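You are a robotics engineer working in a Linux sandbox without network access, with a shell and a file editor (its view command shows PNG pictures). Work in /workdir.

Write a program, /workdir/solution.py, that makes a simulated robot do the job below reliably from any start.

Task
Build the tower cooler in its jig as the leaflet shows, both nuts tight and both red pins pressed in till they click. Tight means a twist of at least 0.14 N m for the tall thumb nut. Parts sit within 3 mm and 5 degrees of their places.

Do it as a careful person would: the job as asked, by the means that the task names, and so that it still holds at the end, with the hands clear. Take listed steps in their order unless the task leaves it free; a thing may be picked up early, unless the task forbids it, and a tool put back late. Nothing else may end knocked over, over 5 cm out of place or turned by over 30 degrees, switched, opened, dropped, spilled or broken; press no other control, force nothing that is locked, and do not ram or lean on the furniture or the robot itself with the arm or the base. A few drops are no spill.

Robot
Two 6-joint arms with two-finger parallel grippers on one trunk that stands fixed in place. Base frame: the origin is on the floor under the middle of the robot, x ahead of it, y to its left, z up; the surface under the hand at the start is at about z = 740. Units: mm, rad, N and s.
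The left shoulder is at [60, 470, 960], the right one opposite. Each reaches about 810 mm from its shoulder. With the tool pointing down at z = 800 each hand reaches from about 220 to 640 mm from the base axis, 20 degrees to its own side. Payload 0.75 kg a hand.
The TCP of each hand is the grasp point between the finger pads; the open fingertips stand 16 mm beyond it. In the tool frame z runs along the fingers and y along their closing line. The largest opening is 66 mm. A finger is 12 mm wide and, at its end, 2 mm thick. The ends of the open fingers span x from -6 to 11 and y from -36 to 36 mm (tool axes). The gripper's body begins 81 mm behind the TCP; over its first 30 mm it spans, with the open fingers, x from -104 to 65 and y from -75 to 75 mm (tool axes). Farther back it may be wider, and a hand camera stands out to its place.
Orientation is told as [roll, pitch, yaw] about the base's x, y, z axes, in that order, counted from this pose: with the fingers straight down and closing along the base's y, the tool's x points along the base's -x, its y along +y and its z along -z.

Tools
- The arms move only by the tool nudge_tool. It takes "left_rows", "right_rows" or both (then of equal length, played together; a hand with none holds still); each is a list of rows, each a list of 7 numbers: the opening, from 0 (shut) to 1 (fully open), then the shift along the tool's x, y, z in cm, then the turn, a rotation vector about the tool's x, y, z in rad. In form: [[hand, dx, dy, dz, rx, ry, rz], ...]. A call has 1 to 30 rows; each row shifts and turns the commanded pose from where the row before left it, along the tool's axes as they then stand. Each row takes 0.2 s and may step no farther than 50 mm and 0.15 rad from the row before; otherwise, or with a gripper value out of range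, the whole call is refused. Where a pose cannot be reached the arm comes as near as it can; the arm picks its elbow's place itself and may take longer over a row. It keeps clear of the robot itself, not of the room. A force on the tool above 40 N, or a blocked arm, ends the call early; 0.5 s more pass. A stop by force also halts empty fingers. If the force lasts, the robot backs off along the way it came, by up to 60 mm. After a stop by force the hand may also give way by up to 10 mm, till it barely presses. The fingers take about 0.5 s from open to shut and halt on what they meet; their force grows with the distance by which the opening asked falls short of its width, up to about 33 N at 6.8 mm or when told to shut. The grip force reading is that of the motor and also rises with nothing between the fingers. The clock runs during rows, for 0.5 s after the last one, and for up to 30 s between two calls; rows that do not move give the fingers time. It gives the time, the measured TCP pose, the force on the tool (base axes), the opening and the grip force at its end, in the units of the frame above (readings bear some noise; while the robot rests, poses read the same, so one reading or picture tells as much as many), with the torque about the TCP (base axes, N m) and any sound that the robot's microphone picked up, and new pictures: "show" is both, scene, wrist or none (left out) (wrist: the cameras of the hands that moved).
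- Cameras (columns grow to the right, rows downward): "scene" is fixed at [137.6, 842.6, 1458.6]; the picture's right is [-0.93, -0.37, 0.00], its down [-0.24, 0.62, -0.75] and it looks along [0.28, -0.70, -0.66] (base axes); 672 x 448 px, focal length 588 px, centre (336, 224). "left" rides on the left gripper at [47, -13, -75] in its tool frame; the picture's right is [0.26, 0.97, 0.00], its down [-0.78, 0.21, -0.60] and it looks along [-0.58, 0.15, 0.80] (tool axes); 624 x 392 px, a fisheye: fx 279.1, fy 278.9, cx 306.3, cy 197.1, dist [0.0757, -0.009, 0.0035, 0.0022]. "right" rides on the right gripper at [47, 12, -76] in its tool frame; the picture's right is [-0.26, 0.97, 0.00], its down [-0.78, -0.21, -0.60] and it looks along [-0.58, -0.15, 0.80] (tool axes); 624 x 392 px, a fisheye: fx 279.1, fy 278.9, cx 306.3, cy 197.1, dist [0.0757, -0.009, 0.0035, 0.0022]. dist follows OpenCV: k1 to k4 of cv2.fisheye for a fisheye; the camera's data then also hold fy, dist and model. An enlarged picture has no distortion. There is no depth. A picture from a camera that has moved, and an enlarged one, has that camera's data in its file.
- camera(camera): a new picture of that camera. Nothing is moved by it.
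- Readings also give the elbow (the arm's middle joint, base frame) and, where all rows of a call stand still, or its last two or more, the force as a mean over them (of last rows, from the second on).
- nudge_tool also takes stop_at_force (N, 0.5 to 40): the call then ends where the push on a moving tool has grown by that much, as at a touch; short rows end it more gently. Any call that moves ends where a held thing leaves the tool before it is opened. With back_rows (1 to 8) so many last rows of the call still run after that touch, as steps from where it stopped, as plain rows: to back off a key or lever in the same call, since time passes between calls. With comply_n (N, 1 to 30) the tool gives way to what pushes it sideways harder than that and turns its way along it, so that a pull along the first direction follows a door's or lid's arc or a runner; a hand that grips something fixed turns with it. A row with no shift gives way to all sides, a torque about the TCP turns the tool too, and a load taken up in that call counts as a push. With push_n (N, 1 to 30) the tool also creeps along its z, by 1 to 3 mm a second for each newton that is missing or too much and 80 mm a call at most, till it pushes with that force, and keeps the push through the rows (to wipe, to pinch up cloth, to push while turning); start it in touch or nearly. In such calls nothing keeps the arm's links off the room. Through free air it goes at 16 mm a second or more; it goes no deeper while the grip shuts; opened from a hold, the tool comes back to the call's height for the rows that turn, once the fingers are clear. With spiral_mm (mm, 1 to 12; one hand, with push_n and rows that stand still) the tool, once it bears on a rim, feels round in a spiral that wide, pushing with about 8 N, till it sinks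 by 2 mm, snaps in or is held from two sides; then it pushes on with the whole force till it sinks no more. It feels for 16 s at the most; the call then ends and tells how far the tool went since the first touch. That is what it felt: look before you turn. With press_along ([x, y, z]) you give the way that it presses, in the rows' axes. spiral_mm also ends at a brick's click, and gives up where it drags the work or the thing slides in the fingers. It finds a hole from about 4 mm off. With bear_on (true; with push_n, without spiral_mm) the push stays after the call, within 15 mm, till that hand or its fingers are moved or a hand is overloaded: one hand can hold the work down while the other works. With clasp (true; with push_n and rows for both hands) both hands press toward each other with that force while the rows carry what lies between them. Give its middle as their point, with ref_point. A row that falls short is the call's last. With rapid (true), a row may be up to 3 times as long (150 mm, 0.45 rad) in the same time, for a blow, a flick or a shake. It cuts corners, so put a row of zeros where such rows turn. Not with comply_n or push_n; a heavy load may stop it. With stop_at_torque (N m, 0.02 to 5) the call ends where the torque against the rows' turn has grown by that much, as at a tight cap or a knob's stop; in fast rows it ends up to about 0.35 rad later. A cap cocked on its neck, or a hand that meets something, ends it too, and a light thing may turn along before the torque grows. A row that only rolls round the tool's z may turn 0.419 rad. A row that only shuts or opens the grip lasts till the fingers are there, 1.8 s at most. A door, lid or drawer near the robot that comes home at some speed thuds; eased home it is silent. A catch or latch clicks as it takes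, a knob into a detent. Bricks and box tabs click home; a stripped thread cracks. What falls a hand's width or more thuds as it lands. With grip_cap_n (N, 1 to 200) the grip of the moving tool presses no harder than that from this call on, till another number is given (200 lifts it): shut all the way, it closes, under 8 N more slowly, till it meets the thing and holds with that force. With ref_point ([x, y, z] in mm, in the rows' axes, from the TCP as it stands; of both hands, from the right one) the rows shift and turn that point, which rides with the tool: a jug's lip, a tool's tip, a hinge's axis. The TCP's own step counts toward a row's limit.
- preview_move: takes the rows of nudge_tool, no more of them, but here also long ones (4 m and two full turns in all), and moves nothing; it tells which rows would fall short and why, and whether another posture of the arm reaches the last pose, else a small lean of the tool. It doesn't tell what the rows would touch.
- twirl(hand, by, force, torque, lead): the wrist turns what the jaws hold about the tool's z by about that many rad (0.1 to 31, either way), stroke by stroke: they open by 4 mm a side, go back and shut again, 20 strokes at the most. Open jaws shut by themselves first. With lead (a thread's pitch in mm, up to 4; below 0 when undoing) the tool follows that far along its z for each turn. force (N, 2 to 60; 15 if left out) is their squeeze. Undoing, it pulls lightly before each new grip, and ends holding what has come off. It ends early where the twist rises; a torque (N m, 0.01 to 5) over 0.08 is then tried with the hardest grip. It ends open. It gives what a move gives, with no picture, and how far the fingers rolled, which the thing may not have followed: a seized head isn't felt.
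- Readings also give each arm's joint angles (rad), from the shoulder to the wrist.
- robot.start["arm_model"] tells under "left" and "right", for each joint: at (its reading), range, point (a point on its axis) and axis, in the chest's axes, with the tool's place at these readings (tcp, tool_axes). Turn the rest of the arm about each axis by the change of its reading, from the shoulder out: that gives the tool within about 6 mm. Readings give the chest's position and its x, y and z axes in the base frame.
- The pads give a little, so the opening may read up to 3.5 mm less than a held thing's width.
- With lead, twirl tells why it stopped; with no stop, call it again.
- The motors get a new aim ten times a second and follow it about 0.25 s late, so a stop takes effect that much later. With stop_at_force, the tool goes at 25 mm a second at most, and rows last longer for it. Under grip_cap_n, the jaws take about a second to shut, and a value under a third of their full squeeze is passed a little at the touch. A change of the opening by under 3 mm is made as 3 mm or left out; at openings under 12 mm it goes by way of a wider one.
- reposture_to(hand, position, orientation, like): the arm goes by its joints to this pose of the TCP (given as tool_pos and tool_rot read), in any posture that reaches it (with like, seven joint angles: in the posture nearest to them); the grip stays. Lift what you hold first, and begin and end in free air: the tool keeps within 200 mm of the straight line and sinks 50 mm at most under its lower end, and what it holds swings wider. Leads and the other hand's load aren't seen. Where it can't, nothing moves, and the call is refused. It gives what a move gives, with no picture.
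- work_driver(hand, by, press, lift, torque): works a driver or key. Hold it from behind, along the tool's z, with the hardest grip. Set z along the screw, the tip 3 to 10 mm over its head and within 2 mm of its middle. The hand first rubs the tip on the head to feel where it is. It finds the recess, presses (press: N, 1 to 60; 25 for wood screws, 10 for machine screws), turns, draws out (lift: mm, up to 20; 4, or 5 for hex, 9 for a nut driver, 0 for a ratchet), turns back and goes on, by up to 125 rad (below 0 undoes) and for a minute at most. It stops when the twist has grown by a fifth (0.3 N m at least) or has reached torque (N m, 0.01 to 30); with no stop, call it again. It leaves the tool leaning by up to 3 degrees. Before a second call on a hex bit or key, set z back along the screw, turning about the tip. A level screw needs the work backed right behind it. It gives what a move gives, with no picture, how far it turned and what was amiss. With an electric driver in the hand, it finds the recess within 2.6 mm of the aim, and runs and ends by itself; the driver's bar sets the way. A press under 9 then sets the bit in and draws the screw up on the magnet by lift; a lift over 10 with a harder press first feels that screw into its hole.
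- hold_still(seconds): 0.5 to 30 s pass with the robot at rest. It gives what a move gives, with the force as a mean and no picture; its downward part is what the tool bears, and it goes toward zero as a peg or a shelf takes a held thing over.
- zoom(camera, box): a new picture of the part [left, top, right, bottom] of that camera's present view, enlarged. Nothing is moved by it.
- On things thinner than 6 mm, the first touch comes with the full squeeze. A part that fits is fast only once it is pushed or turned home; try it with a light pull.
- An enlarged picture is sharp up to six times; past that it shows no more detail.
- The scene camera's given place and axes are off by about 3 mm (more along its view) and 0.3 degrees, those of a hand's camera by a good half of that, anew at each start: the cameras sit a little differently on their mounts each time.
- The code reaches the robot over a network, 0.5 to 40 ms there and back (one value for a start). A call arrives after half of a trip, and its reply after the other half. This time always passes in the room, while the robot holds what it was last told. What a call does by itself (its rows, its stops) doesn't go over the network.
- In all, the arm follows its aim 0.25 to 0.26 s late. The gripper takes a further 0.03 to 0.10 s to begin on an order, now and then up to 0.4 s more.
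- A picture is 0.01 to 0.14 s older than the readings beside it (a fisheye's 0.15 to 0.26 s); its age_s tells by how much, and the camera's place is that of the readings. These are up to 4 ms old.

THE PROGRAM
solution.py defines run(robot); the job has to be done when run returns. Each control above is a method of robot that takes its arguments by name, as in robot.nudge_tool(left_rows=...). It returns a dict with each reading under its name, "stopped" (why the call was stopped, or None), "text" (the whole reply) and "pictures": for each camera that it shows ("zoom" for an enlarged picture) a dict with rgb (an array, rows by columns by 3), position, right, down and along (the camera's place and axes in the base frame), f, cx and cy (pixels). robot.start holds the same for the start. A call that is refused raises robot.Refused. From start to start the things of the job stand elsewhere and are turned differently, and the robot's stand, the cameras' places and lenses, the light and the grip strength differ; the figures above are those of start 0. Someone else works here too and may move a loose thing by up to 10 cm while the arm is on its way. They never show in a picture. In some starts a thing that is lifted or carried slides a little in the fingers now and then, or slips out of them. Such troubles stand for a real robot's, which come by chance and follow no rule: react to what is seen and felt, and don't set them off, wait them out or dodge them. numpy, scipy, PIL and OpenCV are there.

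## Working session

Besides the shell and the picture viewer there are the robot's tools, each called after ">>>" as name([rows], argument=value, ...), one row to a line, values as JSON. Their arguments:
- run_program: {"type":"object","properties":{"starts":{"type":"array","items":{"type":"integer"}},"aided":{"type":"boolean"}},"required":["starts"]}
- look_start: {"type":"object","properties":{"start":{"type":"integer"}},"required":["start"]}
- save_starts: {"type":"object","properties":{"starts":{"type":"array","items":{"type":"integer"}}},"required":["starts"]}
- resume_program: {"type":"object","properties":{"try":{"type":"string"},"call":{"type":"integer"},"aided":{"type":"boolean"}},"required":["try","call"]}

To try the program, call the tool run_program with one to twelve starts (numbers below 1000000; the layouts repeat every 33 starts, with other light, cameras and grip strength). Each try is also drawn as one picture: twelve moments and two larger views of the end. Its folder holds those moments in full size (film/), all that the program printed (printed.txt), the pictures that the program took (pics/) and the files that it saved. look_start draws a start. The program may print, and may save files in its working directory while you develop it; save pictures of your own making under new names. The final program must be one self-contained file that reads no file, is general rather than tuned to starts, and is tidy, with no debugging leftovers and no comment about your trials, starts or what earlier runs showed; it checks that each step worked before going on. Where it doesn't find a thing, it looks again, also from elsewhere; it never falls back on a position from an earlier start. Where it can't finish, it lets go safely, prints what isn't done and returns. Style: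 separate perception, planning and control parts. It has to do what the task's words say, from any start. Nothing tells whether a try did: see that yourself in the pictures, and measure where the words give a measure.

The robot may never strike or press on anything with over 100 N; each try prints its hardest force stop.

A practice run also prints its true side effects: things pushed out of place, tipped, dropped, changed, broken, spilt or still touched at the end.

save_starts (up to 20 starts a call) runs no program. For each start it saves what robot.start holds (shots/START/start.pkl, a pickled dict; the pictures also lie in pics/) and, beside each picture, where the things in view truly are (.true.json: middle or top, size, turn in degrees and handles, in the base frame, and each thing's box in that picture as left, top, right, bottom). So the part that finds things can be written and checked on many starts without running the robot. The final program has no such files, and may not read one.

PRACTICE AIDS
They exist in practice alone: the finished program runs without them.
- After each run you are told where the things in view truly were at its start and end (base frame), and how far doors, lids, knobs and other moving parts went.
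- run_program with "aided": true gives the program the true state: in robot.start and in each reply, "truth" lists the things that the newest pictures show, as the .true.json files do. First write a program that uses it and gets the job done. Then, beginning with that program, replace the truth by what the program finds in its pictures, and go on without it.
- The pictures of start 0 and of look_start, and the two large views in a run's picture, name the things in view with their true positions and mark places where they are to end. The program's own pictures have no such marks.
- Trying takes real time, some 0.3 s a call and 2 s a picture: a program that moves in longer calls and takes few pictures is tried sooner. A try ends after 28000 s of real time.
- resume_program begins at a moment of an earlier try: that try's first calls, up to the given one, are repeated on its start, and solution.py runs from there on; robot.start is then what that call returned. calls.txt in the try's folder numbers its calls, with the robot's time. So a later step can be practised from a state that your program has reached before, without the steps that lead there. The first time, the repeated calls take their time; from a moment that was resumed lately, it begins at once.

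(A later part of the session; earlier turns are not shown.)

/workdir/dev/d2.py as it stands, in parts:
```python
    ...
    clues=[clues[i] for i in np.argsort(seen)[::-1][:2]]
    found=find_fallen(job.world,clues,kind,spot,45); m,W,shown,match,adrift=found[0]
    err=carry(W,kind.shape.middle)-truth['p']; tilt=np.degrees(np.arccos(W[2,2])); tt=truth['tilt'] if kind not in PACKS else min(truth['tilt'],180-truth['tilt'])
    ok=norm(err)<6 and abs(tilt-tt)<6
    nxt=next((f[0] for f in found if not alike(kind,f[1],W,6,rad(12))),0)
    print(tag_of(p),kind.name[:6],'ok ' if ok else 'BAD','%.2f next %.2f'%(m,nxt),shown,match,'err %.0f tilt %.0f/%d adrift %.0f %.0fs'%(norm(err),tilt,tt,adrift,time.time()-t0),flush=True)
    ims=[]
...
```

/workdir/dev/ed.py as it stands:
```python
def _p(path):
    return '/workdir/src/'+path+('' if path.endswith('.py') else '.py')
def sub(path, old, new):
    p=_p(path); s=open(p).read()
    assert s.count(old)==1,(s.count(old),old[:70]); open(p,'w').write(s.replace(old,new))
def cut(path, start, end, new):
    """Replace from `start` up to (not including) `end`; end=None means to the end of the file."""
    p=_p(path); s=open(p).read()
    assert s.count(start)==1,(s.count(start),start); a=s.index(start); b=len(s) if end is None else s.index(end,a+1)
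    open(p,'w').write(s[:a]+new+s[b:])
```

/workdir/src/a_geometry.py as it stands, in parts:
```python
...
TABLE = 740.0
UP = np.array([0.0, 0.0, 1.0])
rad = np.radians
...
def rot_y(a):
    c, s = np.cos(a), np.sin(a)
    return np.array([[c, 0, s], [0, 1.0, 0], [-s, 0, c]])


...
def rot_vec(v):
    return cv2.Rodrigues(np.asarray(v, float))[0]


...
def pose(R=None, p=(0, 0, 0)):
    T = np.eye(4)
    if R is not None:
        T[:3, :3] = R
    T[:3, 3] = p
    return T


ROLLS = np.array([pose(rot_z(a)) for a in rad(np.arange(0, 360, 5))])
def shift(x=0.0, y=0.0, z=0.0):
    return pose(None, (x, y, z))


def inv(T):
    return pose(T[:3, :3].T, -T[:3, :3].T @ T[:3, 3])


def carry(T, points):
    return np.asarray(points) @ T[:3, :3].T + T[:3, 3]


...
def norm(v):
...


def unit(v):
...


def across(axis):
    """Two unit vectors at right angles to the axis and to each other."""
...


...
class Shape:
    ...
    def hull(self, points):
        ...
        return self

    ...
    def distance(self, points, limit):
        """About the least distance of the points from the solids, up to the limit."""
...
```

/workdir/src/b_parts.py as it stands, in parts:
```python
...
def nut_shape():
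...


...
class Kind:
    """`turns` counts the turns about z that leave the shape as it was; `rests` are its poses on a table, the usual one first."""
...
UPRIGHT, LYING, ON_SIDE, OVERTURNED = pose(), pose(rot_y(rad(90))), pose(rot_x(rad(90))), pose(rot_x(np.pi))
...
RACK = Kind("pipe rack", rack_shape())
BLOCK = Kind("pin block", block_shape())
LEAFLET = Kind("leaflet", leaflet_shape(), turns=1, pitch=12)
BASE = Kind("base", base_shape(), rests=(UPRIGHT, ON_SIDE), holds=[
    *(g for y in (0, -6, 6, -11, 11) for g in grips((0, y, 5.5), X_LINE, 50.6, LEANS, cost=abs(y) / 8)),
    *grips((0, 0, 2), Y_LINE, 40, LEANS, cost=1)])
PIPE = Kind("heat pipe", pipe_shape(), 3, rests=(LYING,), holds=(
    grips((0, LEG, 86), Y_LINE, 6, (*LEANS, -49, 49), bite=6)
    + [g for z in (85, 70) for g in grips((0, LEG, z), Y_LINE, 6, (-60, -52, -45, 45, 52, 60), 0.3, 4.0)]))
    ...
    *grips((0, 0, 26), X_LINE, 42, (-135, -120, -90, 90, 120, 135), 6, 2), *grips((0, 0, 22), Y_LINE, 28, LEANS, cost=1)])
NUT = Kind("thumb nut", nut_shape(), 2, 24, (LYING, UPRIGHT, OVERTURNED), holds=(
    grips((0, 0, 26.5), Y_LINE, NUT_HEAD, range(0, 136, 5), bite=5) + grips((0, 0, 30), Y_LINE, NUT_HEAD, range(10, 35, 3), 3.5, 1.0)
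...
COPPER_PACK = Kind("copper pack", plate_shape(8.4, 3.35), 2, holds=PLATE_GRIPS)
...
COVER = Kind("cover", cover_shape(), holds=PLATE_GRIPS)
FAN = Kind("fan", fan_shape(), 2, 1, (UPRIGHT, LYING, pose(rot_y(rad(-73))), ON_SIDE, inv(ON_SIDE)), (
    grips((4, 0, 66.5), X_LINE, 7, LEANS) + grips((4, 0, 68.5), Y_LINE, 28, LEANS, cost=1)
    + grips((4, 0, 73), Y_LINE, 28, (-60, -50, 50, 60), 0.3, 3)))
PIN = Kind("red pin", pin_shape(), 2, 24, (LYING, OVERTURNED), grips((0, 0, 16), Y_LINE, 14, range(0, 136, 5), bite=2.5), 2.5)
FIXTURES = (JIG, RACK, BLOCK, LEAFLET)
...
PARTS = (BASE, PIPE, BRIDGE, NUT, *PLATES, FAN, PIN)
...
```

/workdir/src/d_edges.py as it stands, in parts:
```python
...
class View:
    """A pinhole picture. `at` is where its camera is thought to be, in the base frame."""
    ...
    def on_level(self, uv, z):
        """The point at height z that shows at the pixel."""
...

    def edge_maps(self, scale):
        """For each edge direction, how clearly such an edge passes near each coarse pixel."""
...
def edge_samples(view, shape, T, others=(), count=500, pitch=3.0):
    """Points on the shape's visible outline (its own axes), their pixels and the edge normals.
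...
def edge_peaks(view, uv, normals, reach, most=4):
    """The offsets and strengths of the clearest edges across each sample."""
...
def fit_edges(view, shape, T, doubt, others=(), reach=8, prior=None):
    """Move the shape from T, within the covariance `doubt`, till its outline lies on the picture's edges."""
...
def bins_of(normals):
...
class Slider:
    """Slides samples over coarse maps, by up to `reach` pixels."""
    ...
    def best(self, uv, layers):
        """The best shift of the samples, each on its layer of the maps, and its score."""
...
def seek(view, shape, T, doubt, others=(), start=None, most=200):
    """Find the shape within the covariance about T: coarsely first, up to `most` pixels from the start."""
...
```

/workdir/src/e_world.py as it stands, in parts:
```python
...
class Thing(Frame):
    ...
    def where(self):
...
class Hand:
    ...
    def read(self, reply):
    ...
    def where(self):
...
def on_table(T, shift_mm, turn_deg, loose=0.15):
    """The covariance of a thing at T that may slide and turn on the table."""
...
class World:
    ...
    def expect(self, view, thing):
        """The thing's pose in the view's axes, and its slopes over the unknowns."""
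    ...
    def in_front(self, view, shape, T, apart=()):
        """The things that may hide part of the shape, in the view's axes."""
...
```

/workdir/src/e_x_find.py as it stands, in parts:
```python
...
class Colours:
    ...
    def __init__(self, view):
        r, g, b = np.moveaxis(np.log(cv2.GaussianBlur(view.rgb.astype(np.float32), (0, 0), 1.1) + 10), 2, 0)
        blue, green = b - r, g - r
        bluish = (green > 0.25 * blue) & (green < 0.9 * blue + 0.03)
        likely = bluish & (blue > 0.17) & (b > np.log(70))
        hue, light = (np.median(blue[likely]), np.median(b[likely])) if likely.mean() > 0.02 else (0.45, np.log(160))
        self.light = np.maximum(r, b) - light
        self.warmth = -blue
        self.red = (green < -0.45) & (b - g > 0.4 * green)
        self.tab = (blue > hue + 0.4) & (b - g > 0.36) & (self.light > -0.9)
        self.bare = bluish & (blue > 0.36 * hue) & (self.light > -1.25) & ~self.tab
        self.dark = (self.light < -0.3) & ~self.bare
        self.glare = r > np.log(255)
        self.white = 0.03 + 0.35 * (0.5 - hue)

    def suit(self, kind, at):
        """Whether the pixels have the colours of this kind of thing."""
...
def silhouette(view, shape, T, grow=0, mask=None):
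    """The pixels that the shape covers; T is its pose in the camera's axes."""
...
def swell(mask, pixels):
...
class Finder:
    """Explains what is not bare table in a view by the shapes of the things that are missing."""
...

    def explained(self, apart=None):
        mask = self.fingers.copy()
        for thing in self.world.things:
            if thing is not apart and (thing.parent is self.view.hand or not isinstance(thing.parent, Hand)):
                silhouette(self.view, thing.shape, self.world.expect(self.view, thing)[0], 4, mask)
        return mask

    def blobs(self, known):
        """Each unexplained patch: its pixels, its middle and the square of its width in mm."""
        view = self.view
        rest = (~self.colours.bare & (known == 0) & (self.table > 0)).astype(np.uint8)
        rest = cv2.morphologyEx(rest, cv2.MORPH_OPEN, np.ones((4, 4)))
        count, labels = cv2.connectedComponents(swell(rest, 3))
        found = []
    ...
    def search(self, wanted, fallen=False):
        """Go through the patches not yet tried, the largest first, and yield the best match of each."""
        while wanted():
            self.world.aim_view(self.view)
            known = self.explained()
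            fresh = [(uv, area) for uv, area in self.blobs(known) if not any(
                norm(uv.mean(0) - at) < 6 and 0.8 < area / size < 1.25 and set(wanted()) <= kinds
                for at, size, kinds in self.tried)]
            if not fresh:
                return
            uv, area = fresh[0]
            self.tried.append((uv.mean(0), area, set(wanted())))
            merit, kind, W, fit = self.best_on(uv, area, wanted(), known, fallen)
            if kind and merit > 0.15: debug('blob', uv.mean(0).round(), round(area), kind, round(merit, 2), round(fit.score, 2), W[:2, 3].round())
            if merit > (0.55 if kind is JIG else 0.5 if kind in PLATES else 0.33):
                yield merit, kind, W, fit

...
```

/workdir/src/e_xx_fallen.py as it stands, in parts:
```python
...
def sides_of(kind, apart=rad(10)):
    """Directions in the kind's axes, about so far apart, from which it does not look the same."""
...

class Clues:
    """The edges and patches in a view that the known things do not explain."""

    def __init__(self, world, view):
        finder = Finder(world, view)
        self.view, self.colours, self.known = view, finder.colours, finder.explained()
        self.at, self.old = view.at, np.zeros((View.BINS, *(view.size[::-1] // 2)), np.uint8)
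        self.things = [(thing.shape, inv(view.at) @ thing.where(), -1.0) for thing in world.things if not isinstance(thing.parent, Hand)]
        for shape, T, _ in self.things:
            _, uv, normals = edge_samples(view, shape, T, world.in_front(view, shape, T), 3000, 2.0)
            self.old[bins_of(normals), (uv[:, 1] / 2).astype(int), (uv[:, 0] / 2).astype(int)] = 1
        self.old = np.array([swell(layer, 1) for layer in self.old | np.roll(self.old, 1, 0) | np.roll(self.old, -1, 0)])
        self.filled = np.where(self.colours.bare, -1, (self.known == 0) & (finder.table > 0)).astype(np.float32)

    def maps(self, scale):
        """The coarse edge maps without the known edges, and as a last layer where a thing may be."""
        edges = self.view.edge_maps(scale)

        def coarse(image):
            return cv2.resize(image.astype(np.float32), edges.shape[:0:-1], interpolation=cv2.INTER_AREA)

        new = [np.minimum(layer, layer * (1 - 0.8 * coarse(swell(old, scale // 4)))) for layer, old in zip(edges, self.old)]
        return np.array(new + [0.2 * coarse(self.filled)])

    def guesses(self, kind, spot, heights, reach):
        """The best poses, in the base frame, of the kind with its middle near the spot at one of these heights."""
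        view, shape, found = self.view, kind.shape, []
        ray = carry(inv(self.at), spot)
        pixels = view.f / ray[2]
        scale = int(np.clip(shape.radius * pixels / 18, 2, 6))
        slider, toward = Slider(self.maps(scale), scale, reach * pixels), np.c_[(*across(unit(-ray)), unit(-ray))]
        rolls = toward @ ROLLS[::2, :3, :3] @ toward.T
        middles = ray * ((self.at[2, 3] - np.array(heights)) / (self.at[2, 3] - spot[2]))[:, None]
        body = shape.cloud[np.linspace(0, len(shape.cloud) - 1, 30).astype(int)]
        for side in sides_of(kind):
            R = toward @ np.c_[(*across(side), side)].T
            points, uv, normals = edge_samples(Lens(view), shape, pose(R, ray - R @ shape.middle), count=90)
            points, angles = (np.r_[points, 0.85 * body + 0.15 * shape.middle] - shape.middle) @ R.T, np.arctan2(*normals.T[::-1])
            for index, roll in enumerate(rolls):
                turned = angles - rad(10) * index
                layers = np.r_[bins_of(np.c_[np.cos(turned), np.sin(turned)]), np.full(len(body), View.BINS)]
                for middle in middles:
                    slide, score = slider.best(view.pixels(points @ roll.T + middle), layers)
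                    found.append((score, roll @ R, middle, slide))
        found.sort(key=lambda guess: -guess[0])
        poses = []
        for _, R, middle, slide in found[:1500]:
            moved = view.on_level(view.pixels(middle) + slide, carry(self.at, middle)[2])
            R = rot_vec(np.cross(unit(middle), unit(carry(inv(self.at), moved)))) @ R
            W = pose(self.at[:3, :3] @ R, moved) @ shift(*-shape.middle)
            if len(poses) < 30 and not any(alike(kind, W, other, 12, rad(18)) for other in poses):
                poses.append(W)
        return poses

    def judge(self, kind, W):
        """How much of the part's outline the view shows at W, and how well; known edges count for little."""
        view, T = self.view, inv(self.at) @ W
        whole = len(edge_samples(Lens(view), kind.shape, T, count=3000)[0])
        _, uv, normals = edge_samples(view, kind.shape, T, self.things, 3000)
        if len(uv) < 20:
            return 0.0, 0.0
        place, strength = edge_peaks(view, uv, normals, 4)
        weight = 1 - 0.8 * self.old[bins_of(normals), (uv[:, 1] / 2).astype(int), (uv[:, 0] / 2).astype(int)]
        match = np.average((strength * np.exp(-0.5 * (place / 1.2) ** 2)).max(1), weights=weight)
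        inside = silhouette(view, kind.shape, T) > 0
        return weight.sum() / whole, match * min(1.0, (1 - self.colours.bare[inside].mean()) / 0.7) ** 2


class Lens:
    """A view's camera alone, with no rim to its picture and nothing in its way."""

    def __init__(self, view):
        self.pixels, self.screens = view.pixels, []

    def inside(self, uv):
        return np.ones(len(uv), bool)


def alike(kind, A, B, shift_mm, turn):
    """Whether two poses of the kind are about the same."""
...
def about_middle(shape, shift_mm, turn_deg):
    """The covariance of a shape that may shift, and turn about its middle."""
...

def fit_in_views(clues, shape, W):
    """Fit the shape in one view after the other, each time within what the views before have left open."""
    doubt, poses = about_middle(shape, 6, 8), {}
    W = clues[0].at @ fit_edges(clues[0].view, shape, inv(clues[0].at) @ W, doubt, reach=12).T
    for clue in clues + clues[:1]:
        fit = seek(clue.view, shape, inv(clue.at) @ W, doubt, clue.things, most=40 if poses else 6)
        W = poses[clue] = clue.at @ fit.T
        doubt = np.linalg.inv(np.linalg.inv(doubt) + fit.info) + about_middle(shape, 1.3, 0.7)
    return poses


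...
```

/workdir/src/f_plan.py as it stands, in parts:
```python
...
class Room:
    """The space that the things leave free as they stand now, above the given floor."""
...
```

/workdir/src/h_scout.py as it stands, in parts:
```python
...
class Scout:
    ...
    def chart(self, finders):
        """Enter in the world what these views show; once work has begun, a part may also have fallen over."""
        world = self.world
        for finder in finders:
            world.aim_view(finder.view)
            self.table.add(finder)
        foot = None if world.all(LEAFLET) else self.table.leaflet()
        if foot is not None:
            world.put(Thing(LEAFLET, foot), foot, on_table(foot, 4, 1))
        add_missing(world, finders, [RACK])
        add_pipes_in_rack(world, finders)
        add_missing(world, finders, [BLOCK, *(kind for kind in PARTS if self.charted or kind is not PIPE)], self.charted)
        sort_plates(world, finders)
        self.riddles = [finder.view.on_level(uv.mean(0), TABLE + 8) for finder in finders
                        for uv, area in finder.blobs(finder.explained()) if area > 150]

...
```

View /workdir/v/m.png

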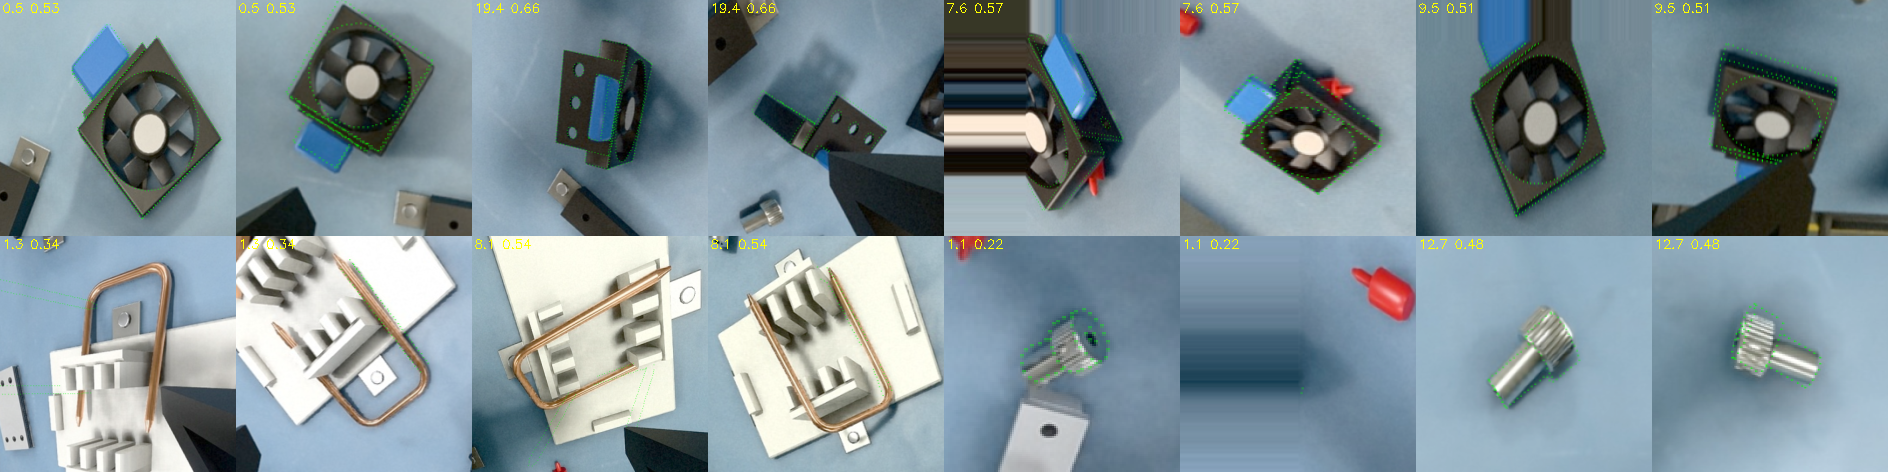

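```bash
cd /workdir/dev; cat > /tmp/e.py <<'E'
from ed import *
cut('e_xx_fallen','class Clues:','class Lens:','''class Clues:
    """The edges and patches in a view that the known things do not explain."""

    def __init__(self, world, view):
        self.finder, self.view, self.at = Finder(world, view), view, view.at
        self.things = [(thing.shape, inv(view.at) @ thing.where(), -1.0) for thing in world.things if not isinstance(thing.parent, Hand)]
        old = np.zeros((View.BINS, *(view.size[::-1] // 2)), np.uint8)
        for shape, T, _ in self.things:
            _, uv, normals = edge_samples(view, shape, T, world.in_front(view, shape, T), 3000, 2.0)
            old[self.cells(uv, normals)] = 1
        self.old = np.array([swell(layer, 1) for layer in old | np.roll(old, 1, 0) | np.roll(old, -1, 0)])

    @staticmethod
    def cells(uv, normals):
        return bins_of(normals), (uv[:, 1] / 2).astype(int), (uv[:, 0] / 2).astype(int)

    def maps(self, kind, scale):
        """The coarse edge maps without the known edges, and as a last layer where the kind may be."""
        edges = self.view.edge_maps(scale)

        def coarse(image):
            return cv2.resize(image.astype(np.float32), edges.shape[:0:-1], interpolation=cv2.INTER_AREA)

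        new = [np.minimum(layer, layer * (1 - 0.8 * coarse(swell(old, scale // 4)))) for layer, old in zip(edges, self.old)]
        return np.array(new + [0.25 * coarse(np.where(self.finder.colours.bare, -1, self.finder.unexplained(kind)))])

    def guesses(self, kind, spot, heights, reach):
        """The best poses, in the base frame, of the kind with its middle near the spot at one of these heights."""
        view, shape, found = self.view, kind.shape, []
        ray = carry(inv(self.at), spot)
        pixels = view.f / ray[2]
        scale = int(np.clip(shape.radius * pixels / 18, 2, 6))
        slider, toward = Slider(self.maps(kind, scale), scale, reach * pixels), np.c_[(*across(unit(-ray)), unit(-ray))]
        rolls = toward @ ROLLS[::2, :3, :3] @ toward.T
        middles = ray * ((self.at[2, 3] - np.array(heights)) / (self.at[2, 3] - spot[2]))[:, None]
        body = np.array([hull.mean(0) for hull in shape.hulls] + list(shape.cloud[::len(shape.cloud) // 24]))
        for side in sides_of(kind):
            R = toward @ np.c_[(*across(side), side)].T
            T = pose(R, ray - R @ shape.middle)
            points, uv, normals = edge_samples(Lens(view), shape, T, count=90)
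            extent = len(np.unique((view.pixels(carry(T, shape.cloud)) / pixels / 12).round() @ (1, 1000))) ** 0.3
            points, angles = (np.r_[points, body] - shape.middle) @ R.T, np.arctan2(*normals.T[::-1])
            for index, roll in enumerate(rolls):
                turned = angles - rad(10) * index
                layers = np.r_[bins_of(np.c_[np.cos(turned), np.sin(turned)]), np.full(len(body), View.BINS)]
                for middle in middles:
                    slide, score = slider.best(view.pixels(points @ roll.T + middle), layers)
                    found.append((score * extent, roll @ R, middle, slide))
        found.sort(key=lambda guess: -guess[0])
        poses = []
        for _, R, middle, slide in found[:1500]:
            moved = view.on_level(view.pixels(middle) + slide, carry(self.at, middle)[2])
            R = rot_vec(np.cross(unit(middle), unit(carry(inv(self.at), moved)))) @ R
            W = pose(self.at[:3, :3] @ R, moved) @ shift(*-shape.middle)
            if len(poses) < 30 and not any(alike(kind, W, other, 12, rad(18)) for other in poses):
                poses.append(W)
        return poses

    def judge(self, kind, W):
        """How much of the part's outline the view shows at W, and how well; known edges count for little."""
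        view, colours, T = self.view, self.finder.colours, inv(self.at) @ W
        whole = len(edge_samples(Lens(view), kind.shape, T, count=3000)[0])
        _, uv, normals = edge_samples(view, kind.shape, T, self.things, 3000)
        inside = silhouette(view, kind.shape, T) > self.finder.fingers
        if len(uv) < 20 or not inside.any():
            return 0.0, 0.0
        place, strength = edge_peaks(view, uv, normals, 4)
        weight = 1 - 0.8 * self.old[self.cells(uv, normals)]
        match = np.average((strength * np.exp(-0.5 * (place / 1.2) ** 2)).max(1), weights=weight)
        filled = min(1.0, (1 - colours.bare[inside].mean()) / 0.7) ** 2
        return weight.sum() / whole, match * filled * (1.0 if colours.suit(kind, inside) else 0.6)


''')
cut('e_xx_fallen','def fit_in_views',None,'''def laid_flat(kind, W):
    """The pose W brought down on the table in the nearest of the kind's rests, or None if none is near."""
    middle = carry(W, kind.shape.middle)
    rest = max((rest @ twin for rest in kind.rests for twin in kind.twins), key=lambda rest: rest[2, :3] @ W[2, :3])
    tipped, height = W[:3, :3] @ rest[2, :3], TABLE + carry(rest, kind.shape.middle)[2]
    if tipped[2] < np.cos(rad(25)) or abs(middle[2] - height) > 14:
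        return None
    R = rot_vec(unit(np.cross(tipped, UP)) * np.arccos(min(tipped[2], 1))) @ W[:3, :3]
    return pose(R, (*middle[:2], height)) @ shift(*-kind.shape.middle)


def fit_in_views(clues, shape, W, doubt):
    """Fit the shape in one view after the other, each time within what the views before have left open."""
    poses = {}
    for clue in clues + clues[:1]:
        doubt = doubt + about_middle(shape, 1.3, 0.7)
        fit = seek(clue.view, shape, inv(clue.at) @ W, doubt, clue.things, most=40 if poses else 8)
        W = poses[clue] = clue.at @ fit.T
        doubt = np.linalg.inv(np.linalg.inv(doubt) + fit.info)
    return poses


def find_fallen(world, clues, kind, spot, reach):
    """The best match for the kind near the spot, flat on the table or leaning on other things: its merit, pose and doubt."""
    room, shape, loose = Room(world), kind.shape, about_middle(kind.shape, 6, 8)

    def weighed(order, W, flat):
        poses = fit_in_views(order, shape, W, on_table(W, 5, 6) if flat else loose)
        shown, match = np.transpose([clue.judge(kind, poses[clue]) for clue in clues])
        W = poses[clues[shown.argmax()]]
        adrift = max(abs(room.distance(shape, W, 12)) - 3, 0)
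        merit = np.average(np.sqrt(match), weights=shown + 1e-6) ** 2 * min(shown.mean() / 0.7, 1) ** 0.5 * np.exp(-(adrift / 6) ** 2)
        flat = laid_flat(kind, W) if flat else None
        if flat is not None:
            return merit, flat, on_table(flat, 3, 3)
        return merit * (0.95 if room.distance(shape, W, 6, 20) < 5 else 0.8), W, about_middle(shape, 2.5, 3)

    near = np.concatenate([cloud[np.linalg.norm(cloud[:, :2] - spot[:2], axis=1) < reach] for cloud in room.clouds] + [[TABLE * UP]])
    found = []
    for order in (clues[first:] + clues[:first] for first in range(len(clues))):
        for W in order[0].guesses(kind, spot, np.arange(TABLE + 12, near[:, 2].max() + 35, 22), reach):
            W = order[0].at @ fit_edges(order[0].view, shape, inv(order[0].at) @ W, loose, reach=12).T
            found.append((*weighed(order, W, False), order))
    found.sort(key=lambda entry: -entry[0])
    flats = [(order, laid_flat(kind, W)) for _, W, _, order in found[:8]]
    found += [weighed(order, W, True) for order, W in flats if W is not None]
    found.sort(key=lambda entry: -entry[0])
    return found
''')
sub('b_parts','NUT = Kind("thumb nut", nut_shape(), 2, 24, (LYING, UPRIGHT, OVERTURNED), holds=(','NUT = Kind("thumb nut", nut_shape(), 2, 24, (LYING, UPRIGHT, OVERTURNED, pose(rot_y(rad(79)))), holds=(')
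sub('e_x_find','''    def explained(self, apart=None):
        mask = self.fingers.copy()
        for thing in self.world.things:
            if thing is not apart and (thing.parent is self.view.hand or not isinstance(thing.parent, Hand)):
                silhouette(self.view, thing.shape, self.world.expect(self.view, thing)[0], 4, mask)
        return mask

    def blobs(self, known):
        """Each unexplained patch: its pixels, its middle and the square of its width in mm."""
        view = self.view
        rest = (~self.colours.bare & (known == 0) & (self.table > 0)).astype(np.uint8)
        rest = cv2.morphologyEx(rest, cv2.MORPH_OPEN, np.ones((4, 4)))
''','''    def explained(self, apart=None, kinds=FIXTURES + PARTS):
        mask = self.fingers.copy()
        for thing in self.world.things:
            if thing is not apart and thing.kind in kinds and (thing.parent is self.view.hand or not isinstance(thing.parent, Hand)):
                silhouette(self.view, thing.shape, self.world.expect(self.view, thing)[0], 4, mask)
        return mask

    def unexplained(self, kind=None):
        """The pixels that show neither the table nor a known thing, or that have the kind's colour where they should not."""
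        colours = self.colours
        found = ~colours.bare & (self.explained() == 0)
        for tint, kinds in ((colours.red, (PIN,)), (colours.copper, (BASE, PIPE, COPPER_PACK)), (colours.black, (FAN, COVER, RACK, BLOCK))):
            if kind in kinds:
                found |= tint & (self.explained(kinds=(*kinds, LEAFLET)) == 0)
        return found & (self.table > 0)

    def blobs(self, mask):
        """Each patch of the mask: its pixels and its area in square mm."""
        view, rest = self.view, cv2.morphologyEx(mask.astype(np.uint8), cv2.MORPH_OPEN, np.ones((4, 4)))
''')
sub('e_x_find','for uv, area in self.blobs(known) if not any(','for uv, area in self.blobs(self.unexplained()) if not any(')
sub('h_scout','finder.blobs(finder.explained())','finder.blobs(finder.unexplained())')
sub('e_x_find','''        self.white = 0.03 + 0.35 * (0.5 - hue)
''','''        self.white = 0.03 + 0.35 * (0.5 - hue)
        self.copper, self.black = (self.warmth > self.white + 0.4) & ~self.red, self.dark & (self.light < -0.8)
''')
s=open('d2.py').read()
s=s.replace("m,W,shown,match,adrift=found[0]","m,W,doubt=found[0][:3]; flat=np.trace(doubt[3:,3:])<.004").replace("""shown,match,'err %.0f tilt %.0f/%d adrift %.0f %.0fs'%(norm(err),tilt,tt,adrift,time.time()-t0)""","""'flat' if flat else 'free','err %.0f tilt %.0f/%d %.0fs'%(norm(err),tilt,tt,time.time()-t0)""").replace("ok=norm(err)<6 and abs(tilt-tt)<6","ok=norm(err)<(12 if kind is FAN or 'start19' in p else 6) and abs(tilt-tt)<4")
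open('d2.py','w').write(s)
E
PYTHONPATH=. python3 /tmp/e.py
(python3 d2.py all 0/2 > /tmp/a0.txt 2>&1 &); python3 d2.py all 1/2 > /tmp/a1.txt 2>&1; sleep 25; cat /tmp/a0.txt /tmp/a1.txt | sort -k2,2 -k4,4 | sed 's/  */ /g; s/next //; s/tilt //' | awk '{printf "%s | ", $0} END{print ""}' | fold -w 250
```

```text
2.5 alumin ok 0.76 0.65 free err 1 15/15 9s | 8.5 alumin ok 0.78 0.34 free err 1 25/26 10s | 7.1 alumin ok 0.79 0.44 free err 1 12/12 10s | 14.4 alumin ok 0.81 0.63 free err 2 14/14 11s | 0.1 alumin ok 0.85 0.58 free err 1 12/12 11s | 9.3 alumin ok 0
.86 0.34 flat err 1 0/0 11s | 1.4 alumin ok 0.88 0.48 flat err 1 0/0 11s | 2.6 alumin ok 0.88 0.69 free err 2 14/14 11s | 12.1 alumin ok 0.89 0.83 free err 3 12/12 10s | 12.2 alumin ok 0.89 0.63 free err 4 10/10 11s | 15.4 alumin ok 0.89 0.50 flat er
r 1 0/0 10s | 3.2 alumin ok 0.89 0.43 flat err 1 0/0 11s | 15.2 alumin ok 0.90 0.37 flat err 1 0/0 10s | 3.6 alumin ok 0.90 0.82 free err 1 10/10 11s | 7.4 alumin BAD 0.89 0.84 flat err 9 0/0 10s | 19.3 alumin BAD 0.91 0.85 flat err 6 0/6 10s | 9.4 b
ase ok 0.66 0.28 flat err 2 0/0 14s | 0.6 base ok 0.68 0.33 flat err 4 0/0 17s | 13.2 base ok 0.70 0.27 flat err 2 0/0 18s | 3.1 base ok 0.74 0.30 flat err 1 0/0 17s | 8.6 base ok 0.75 0.19 flat err 1 0/0 15s | 14.5 base ok 0.77 0.34 flat err 3 0/0 1
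7s | 19.2 base ok 0.77 0.29 flat err 4 0/0 17s | 1.5 base ok 0.80 0.38 flat err 0 0/0 15s | 15.6 base ok 0.82 0.32 flat err 1 0/0 17s | 12.5 bridge ok 0.69 0.59 free err 1 7/7 19s | 0.4 bridge ok 0.73 0.23 flat err 3 0/0 14s | 9.1 bridge ok 0.73 0.55
 free err 3 103/104 11s | 14.7 bridge ok 0.74 0.44 flat err 1 0/0 16s | 7.3 bridge ok 0.76 0.61 flat err 2 90/90 16s | 1.6 bridge ok 0.78 0.50 flat err 1 0/0 17s | 2.1 bridge ok 0.78 0.53 flat err 1 0/0 15s | 19.7 bridge ok 0.79 0.30 flat err 7 90/90
 16s | 3.4 bridge ok 0.79 0.44 flat err 1 0/0 14s | 8.2 bridge ok 0.82 0.51 flat err 1 0/0 15s | 8.4 copper ok 0.80 0.50 free err 1 53/53 10s | 19.1 copper ok 0.86 0.43 flat err 10 0/0 11s | 7.2 copper ok 0.86 0.36 flat err 2 0/0 11s | 13.5 copper ok
 0.87 0.33 flat err 1 0/0 11s | 12.6 copper ok 0.88 0.22 flat err 3 0/0 9s | 0.2 copper ok 0.94 0.48 flat err 2 0/0 10s | 15.1 copper BAD 0.84 0.73 flat err 6 0/6 10s | 1.2 copper BAD 0.88 0.67 flat err 5 0/5 11s | 3.5 copper BAD 0.90 0.86 flat err 6
 0/7 10s | 2.3 cover ok 0.75 0.67 free err 2 11/10 11s | 13.4 cover ok 0.87 0.49 flat err 1 0/0 12s | 3.3 cover ok 0.87 0.44 flat err 2 0/0 12s | 14.3 cover ok 0.88 0.53 flat err 2 0/0 12s | 19.5 cover ok 0.92 0.49 flat err 10 0/0 12s | 15.5 cover BA
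D 0.83 0.62 flat err 6 0/7 13s | 0.7 cover BAD 0.88 0.69 flat err 5 0/7 12s | 9.2 fan ok 0.38 0.30 flat err 4 90/90 16s | 14.2 fan ok 0.46 0.42 free err 6 76/75 19s | 2.4 fan ok 0.56 0.19 flat err 3 90/90 14s | 7.6 fan ok 0.57 0.37 flat err 3 73/74 1
5s | 9.5 fan ok 0.59 0.45 flat err 6 73/73 15s | 0.5 fan ok 0.60 0.46 flat err 11 73/73 17s | 15.3 fan ok 0.68 0.41 free err 5 98/98 21s | 12.3 fan ok 0.69 0.47 flat err 8 0/0 17s | 14.1 fan ok 0.69 0.42 flat err 1 0/0 17s | 19.4 fan ok 0.71 0.45 fla
t err 8 0/0 16s | 1.7 fan ok 0.72 0.25 flat err 6 0/0 17s | 13.7 fan ok 0.74 0.39 flat err 1 0/0 25s | 8.3 fan ok 0.76 0.30 flat err 6 0/0 16s | 13.6 fan ok 0.77 0.26 flat err 1 0/0 19s | 2.2 heat p BAD 0.71 0.58 free err 6 93/92 15s | 7.5 heat p BAD
 0.75 0.66 free err 5 85/92 12s | 0.3 heat p ok 0.66 0.58 free err 1 90/90 14s | 1.3 heat p ok 0.79 0.63 free err 0 78/78 12s | 13.3 heat p ok 0.75 0.38 free err 2 116/116 13s | 15.7 heat p ok 0.63 0.41 free err 2 1/2 15s | 3.7 heat p ok 0.79 0.59 fl
at err 4 90/90 10s | 8.1 heat p ok 0.81 0.57 free err 2 90/90 12s | 9.6 heat p ok 0.74 0.66 free err 1 91/92 10s | 1.1 thumb ok 0.29 0.19 flat err 2 79/78 5s | 12.7 thumb BAD 0.50 0.50 flat err 6 90/79 6s | 
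```

```bash
cd /workdir/dev; cat > /tmp/e.py <<'E'
from ed import *
cut('e_xx_fallen','def laid_flat',None,'''def laid_flat(kind, W):
    """The pose W brought down on the table in the nearest of the kind's rests."""
    rest = max((rest @ twin for rest in kind.rests for twin in kind.twins), key=lambda rest: rest[2, :3] @ W[2, :3])
    tipped, middle = W[:3, :3] @ rest[2, :3], kind.shape.middle
    R = rot_vec(unit(np.cross(tipped, UP)) * np.arccos(np.clip(tipped[2], -1, 1))) @ W[:3, :3]
    return pose(R, (*carry(W, middle)[:2], TABLE + carry(rest, middle)[2])) @ shift(*-middle)


def fit_in_views(clues, kind, W, flat):
    """Fit the kind in one view after the other, each time within what the views before have left open."""
    poses, doubt = {}, on_table(laid_flat(kind, W), 5, 6) if flat else about_middle(kind.shape, 6, 8)
    for clue in clues + clues[:1]:
        W, play = laid_flat(kind, W) if flat else W, about_middle(kind.shape, 1.2, 0.3 if flat else 0.7)
        fit = seek(clue.view, kind.shape, inv(clue.at) @ W, doubt + play, clue.things, most=40 if poses else 10)
        W = poses[clue] = clue.at @ fit.T
        doubt = doubt if flat else np.linalg.inv(np.linalg.inv(doubt + play) + fit.info)
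    return poses


def find_fallen(world, clues, kind, spot, reach):
    """The best match for the kind near the spot, flat on the table or leaning on other things: its merit, pose and doubt."""
    room, shape = Room(world), kind.shape

    def weighed(order, W, flat):
        poses = fit_in_views(order, kind, W, flat)
        shown, match = np.transpose([clue.judge(kind, poses[clue]) for clue in clues])
        fitted = poses[clues[shown.argmax()]]
        W = laid_flat(kind, fitted) if flat else fitted
        apart, below = room.distance(shape, W, 12, 20), carry(W, shape.corners)[:, 2].min() - TABLE
        adrift = max(min(apart, below) - 3, -2 * apart - 4, -below - 3, abs(fitted[2] @ (*shape.middle, 1) - W[2] @ (*shape.middle, 1)) - 2, 0)
        merit = np.average(np.sqrt(match), weights=shown + 1e-6) ** 2 * min(shown.mean() / 0.7, 1) ** 0.5 * np.exp(-(adrift / 6) ** 2)
        if flat:
            return merit, W, on_table(W, 3, 3), order
        return merit * (0.97 if apart < 5 else 0.8), W, about_middle(shape, 2.5, 3), order

    near = np.concatenate([cloud[np.linalg.norm(cloud[:, :2] - spot[:2], axis=1) < reach] for cloud in room.clouds] + [[TABLE * UP]])
    found = []
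    for order in (clues[first:] + clues[:first] for first in range(len(clues))):
        view, at = order[0].view, order[0].at
        for W in order[0].guesses(kind, spot, np.arange(TABLE + 12, near[:, 2].max() + 35, 22), reach):
            found.append(weighed(order, at @ fit_edges(view, shape, inv(at) @ W, about_middle(shape, 6, 8), reach=12).T, False))
    found.sort(key=lambda entry: -entry[0])
    found += [weighed(order, W, True) for _, W, _, order in found[:10]]
    found.sort(key=lambda entry: -entry[0])
    return found
''')
E
PYTHONPATH=. python3 /tmp/e.py
(python3 d2.py all 0/2 > /tmp/a0.txt 2>&1 &); python3 d2.py all 1/2 > /tmp/a1.txt 2>&1; sleep 25; cat /tmp/a0.txt /tmp/a1.txt | sort -k2,2 -k4,4 | sed 's/  */ /g; s/next //; s/tilt //; s/ [0-9]*s$//; s/err //' | awk '{printf "%s | ", $0} END{print ""}' | fold -w 250
```

```text
Still running in the background as job /tmp/bash_jobs.1000/90d04b40535e (pid 10415).
```

```bash
sleep 30; cat /tmp/bash_jobs.1000/90d04b40535e/rc; cat /tmp/bash_jobs.1000/90d04b40535e/stdout; wc -l /tmp/a0.txt /tmp/a1.txt
```

```text
0
8.5 alumin ok 0.49 0.34 free 1 25/26 | 2.5 alumin ok 0.78 0.34 free 2 15/15 | 7.1 alumin ok 0.81 0.43 free 1 12/12 | 14.4 alumin ok 0.83 0.62 free 2 14/14 | 7.4 alumin ok 0.86 0.52 free 2 1/0 | 9.3 alumin ok 0.86 0.32 flat 1 0/0 | 0.1 alumin ok 0.87 
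0.47 free 1 12/12 | 15.2 alumin ok 0.89 0.31 flat 1 0/0 | 15.4 alumin ok 0.89 0.51 flat 1 0/0 | 19.3 alumin ok 0.89 0.43 free 4 6/6 | 3.2 alumin ok 0.89 0.31 flat 1 0/0 | 2.6 alumin ok 0.90 0.39 free 2 14/14 | 1.4 alumin ok 0.91 0.46 flat 1 0/0 | 12.
1 alumin ok 0.91 0.53 free 3 12/12 | 12.2 alumin ok 0.91 0.52 free 4 10/10 | 3.6 alumin ok 0.92 0.49 free 1 10/10 | 9.4 base ok 0.66 0.06 flat 2 0/0 | 0.6 base ok 0.68 0.53 flat 4 0/0 | 13.2 base ok 0.70 0.40 flat 2 0/0 | 3.1 base ok 0.74 0.29 flat 0
 0/0 | 8.6 base ok 0.75 0.28 flat 1 0/0 | 14.5 base ok 0.76 0.34 flat 3 0/0 | 19.2 base ok 0.77 0.34 flat 4 0/0 | 1.5 base ok 0.80 0.58 flat 0 0/0 | 15.6 base ok 0.82 0.17 flat 1 0/0 | 12.5 bridge ok 0.70 0.54 free 1 7/7 | 0.4 bridge ok 0.72 0.34 fla
t 3 0/0 | 14.7 bridge ok 0.74 0.47 flat 1 0/0 | 9.1 bridge ok 0.74 0.55 free 3 103/104 | 7.3 bridge ok 0.75 0.61 flat 1 90/90 | 1.6 bridge ok 0.76 0.56 flat 1 0/0 | 2.1 bridge ok 0.78 0.56 flat 1 0/0 | 19.7 bridge ok 0.79 0.47 flat 7 90/90 | 3.4 brid
ge ok 0.79 0.44 flat 1 0/0 | 8.2 bridge ok 0.81 0.48 flat 1 0/0 | 15.1 copper ok 0.81 0.39 free 1 6/6 | 8.4 copper ok 0.81 0.59 free 1 53/53 | 7.2 copper ok 0.85 0.42 flat 2 0/0 | 1.2 copper ok 0.86 0.40 free 1 5/5 | 13.5 copper ok 0.86 0.41 flat 1 0
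/0 | 19.1 copper ok 0.86 0.37 flat 10 0/0 | 12.6 copper ok 0.88 0.24 flat 3 0/0 | 3.5 copper ok 0.88 0.48 free 2 6/7 | 0.2 copper ok 0.94 0.49 flat 2 0/0 | 2.3 cover ok 0.77 0.68 free 2 11/10 | 15.5 cover ok 0.81 0.53 free 3 6/7 | 0.7 cover ok 0.87 0
.65 free 2 7/7 | 13.4 cover ok 0.87 0.45 flat 1 0/0 | 3.3 cover ok 0.87 0.31 flat 2 0/0 | 14.3 cover ok 0.88 0.28 flat 2 0/0 | 19.5 cover ok 0.91 0.50 flat 10 0/0 | 9.2 fan ok 0.38 0.29 flat 4 90/90 | 14.2 fan ok 0.50 0.29 free 3 76/75 | 15.3 fan ok 
0.53 0.37 free 5 98/98 | 2.4 fan ok 0.56 0.31 flat 3 90/90 | 0.5 fan ok 0.58 0.49 flat 11 73/73 | 7.6 fan ok 0.58 0.46 flat 3 73/74 | 9.5 fan ok 0.61 0.46 flat 6 73/73 | 12.3 fan ok 0.69 0.32 flat 8 0/0 | 14.1 fan ok 0.69 0.32 flat 1 0/0 | 1.7 fan ok
 0.71 0.31 flat 5 0/0 | 19.4 fan ok 0.71 0.51 flat 8 0/0 | 13.7 fan ok 0.73 0.35 flat 1 0/0 | 8.3 fan ok 0.74 0.30 flat 5 0/0 | 13.6 fan ok 0.77 0.54 flat 1 0/0 | 15.7 heat p BAD 0.42 0.32 free 9 2/2 | 0.3 heat p ok 0.67 0.60 free 1 90/90 | 1.3 heat 
p ok 0.80 0.64 free 1 78/78 | 13.3 heat p ok 0.77 0.44 free 2 116/116 | 2.2 heat p ok 0.72 0.59 free 1 90/92 | 3.7 heat p ok 0.79 0.58 flat 4 90/90 | 7.5 heat p ok 0.74 0.68 free 4 90/92 | 8.1 heat p ok 0.82 0.47 free 2 90/90 | 9.6 heat p ok 0.77 0.6
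3 free 4 88/92 | 1.1 thumb ok 0.29 0.21 flat 1 79/78 | 12.7 thumb ok 0.53 0.48 flat 5 79/79 | 
  35 /tmp/a0.txt
  41 /tmp/a1.txt
  76 total
```

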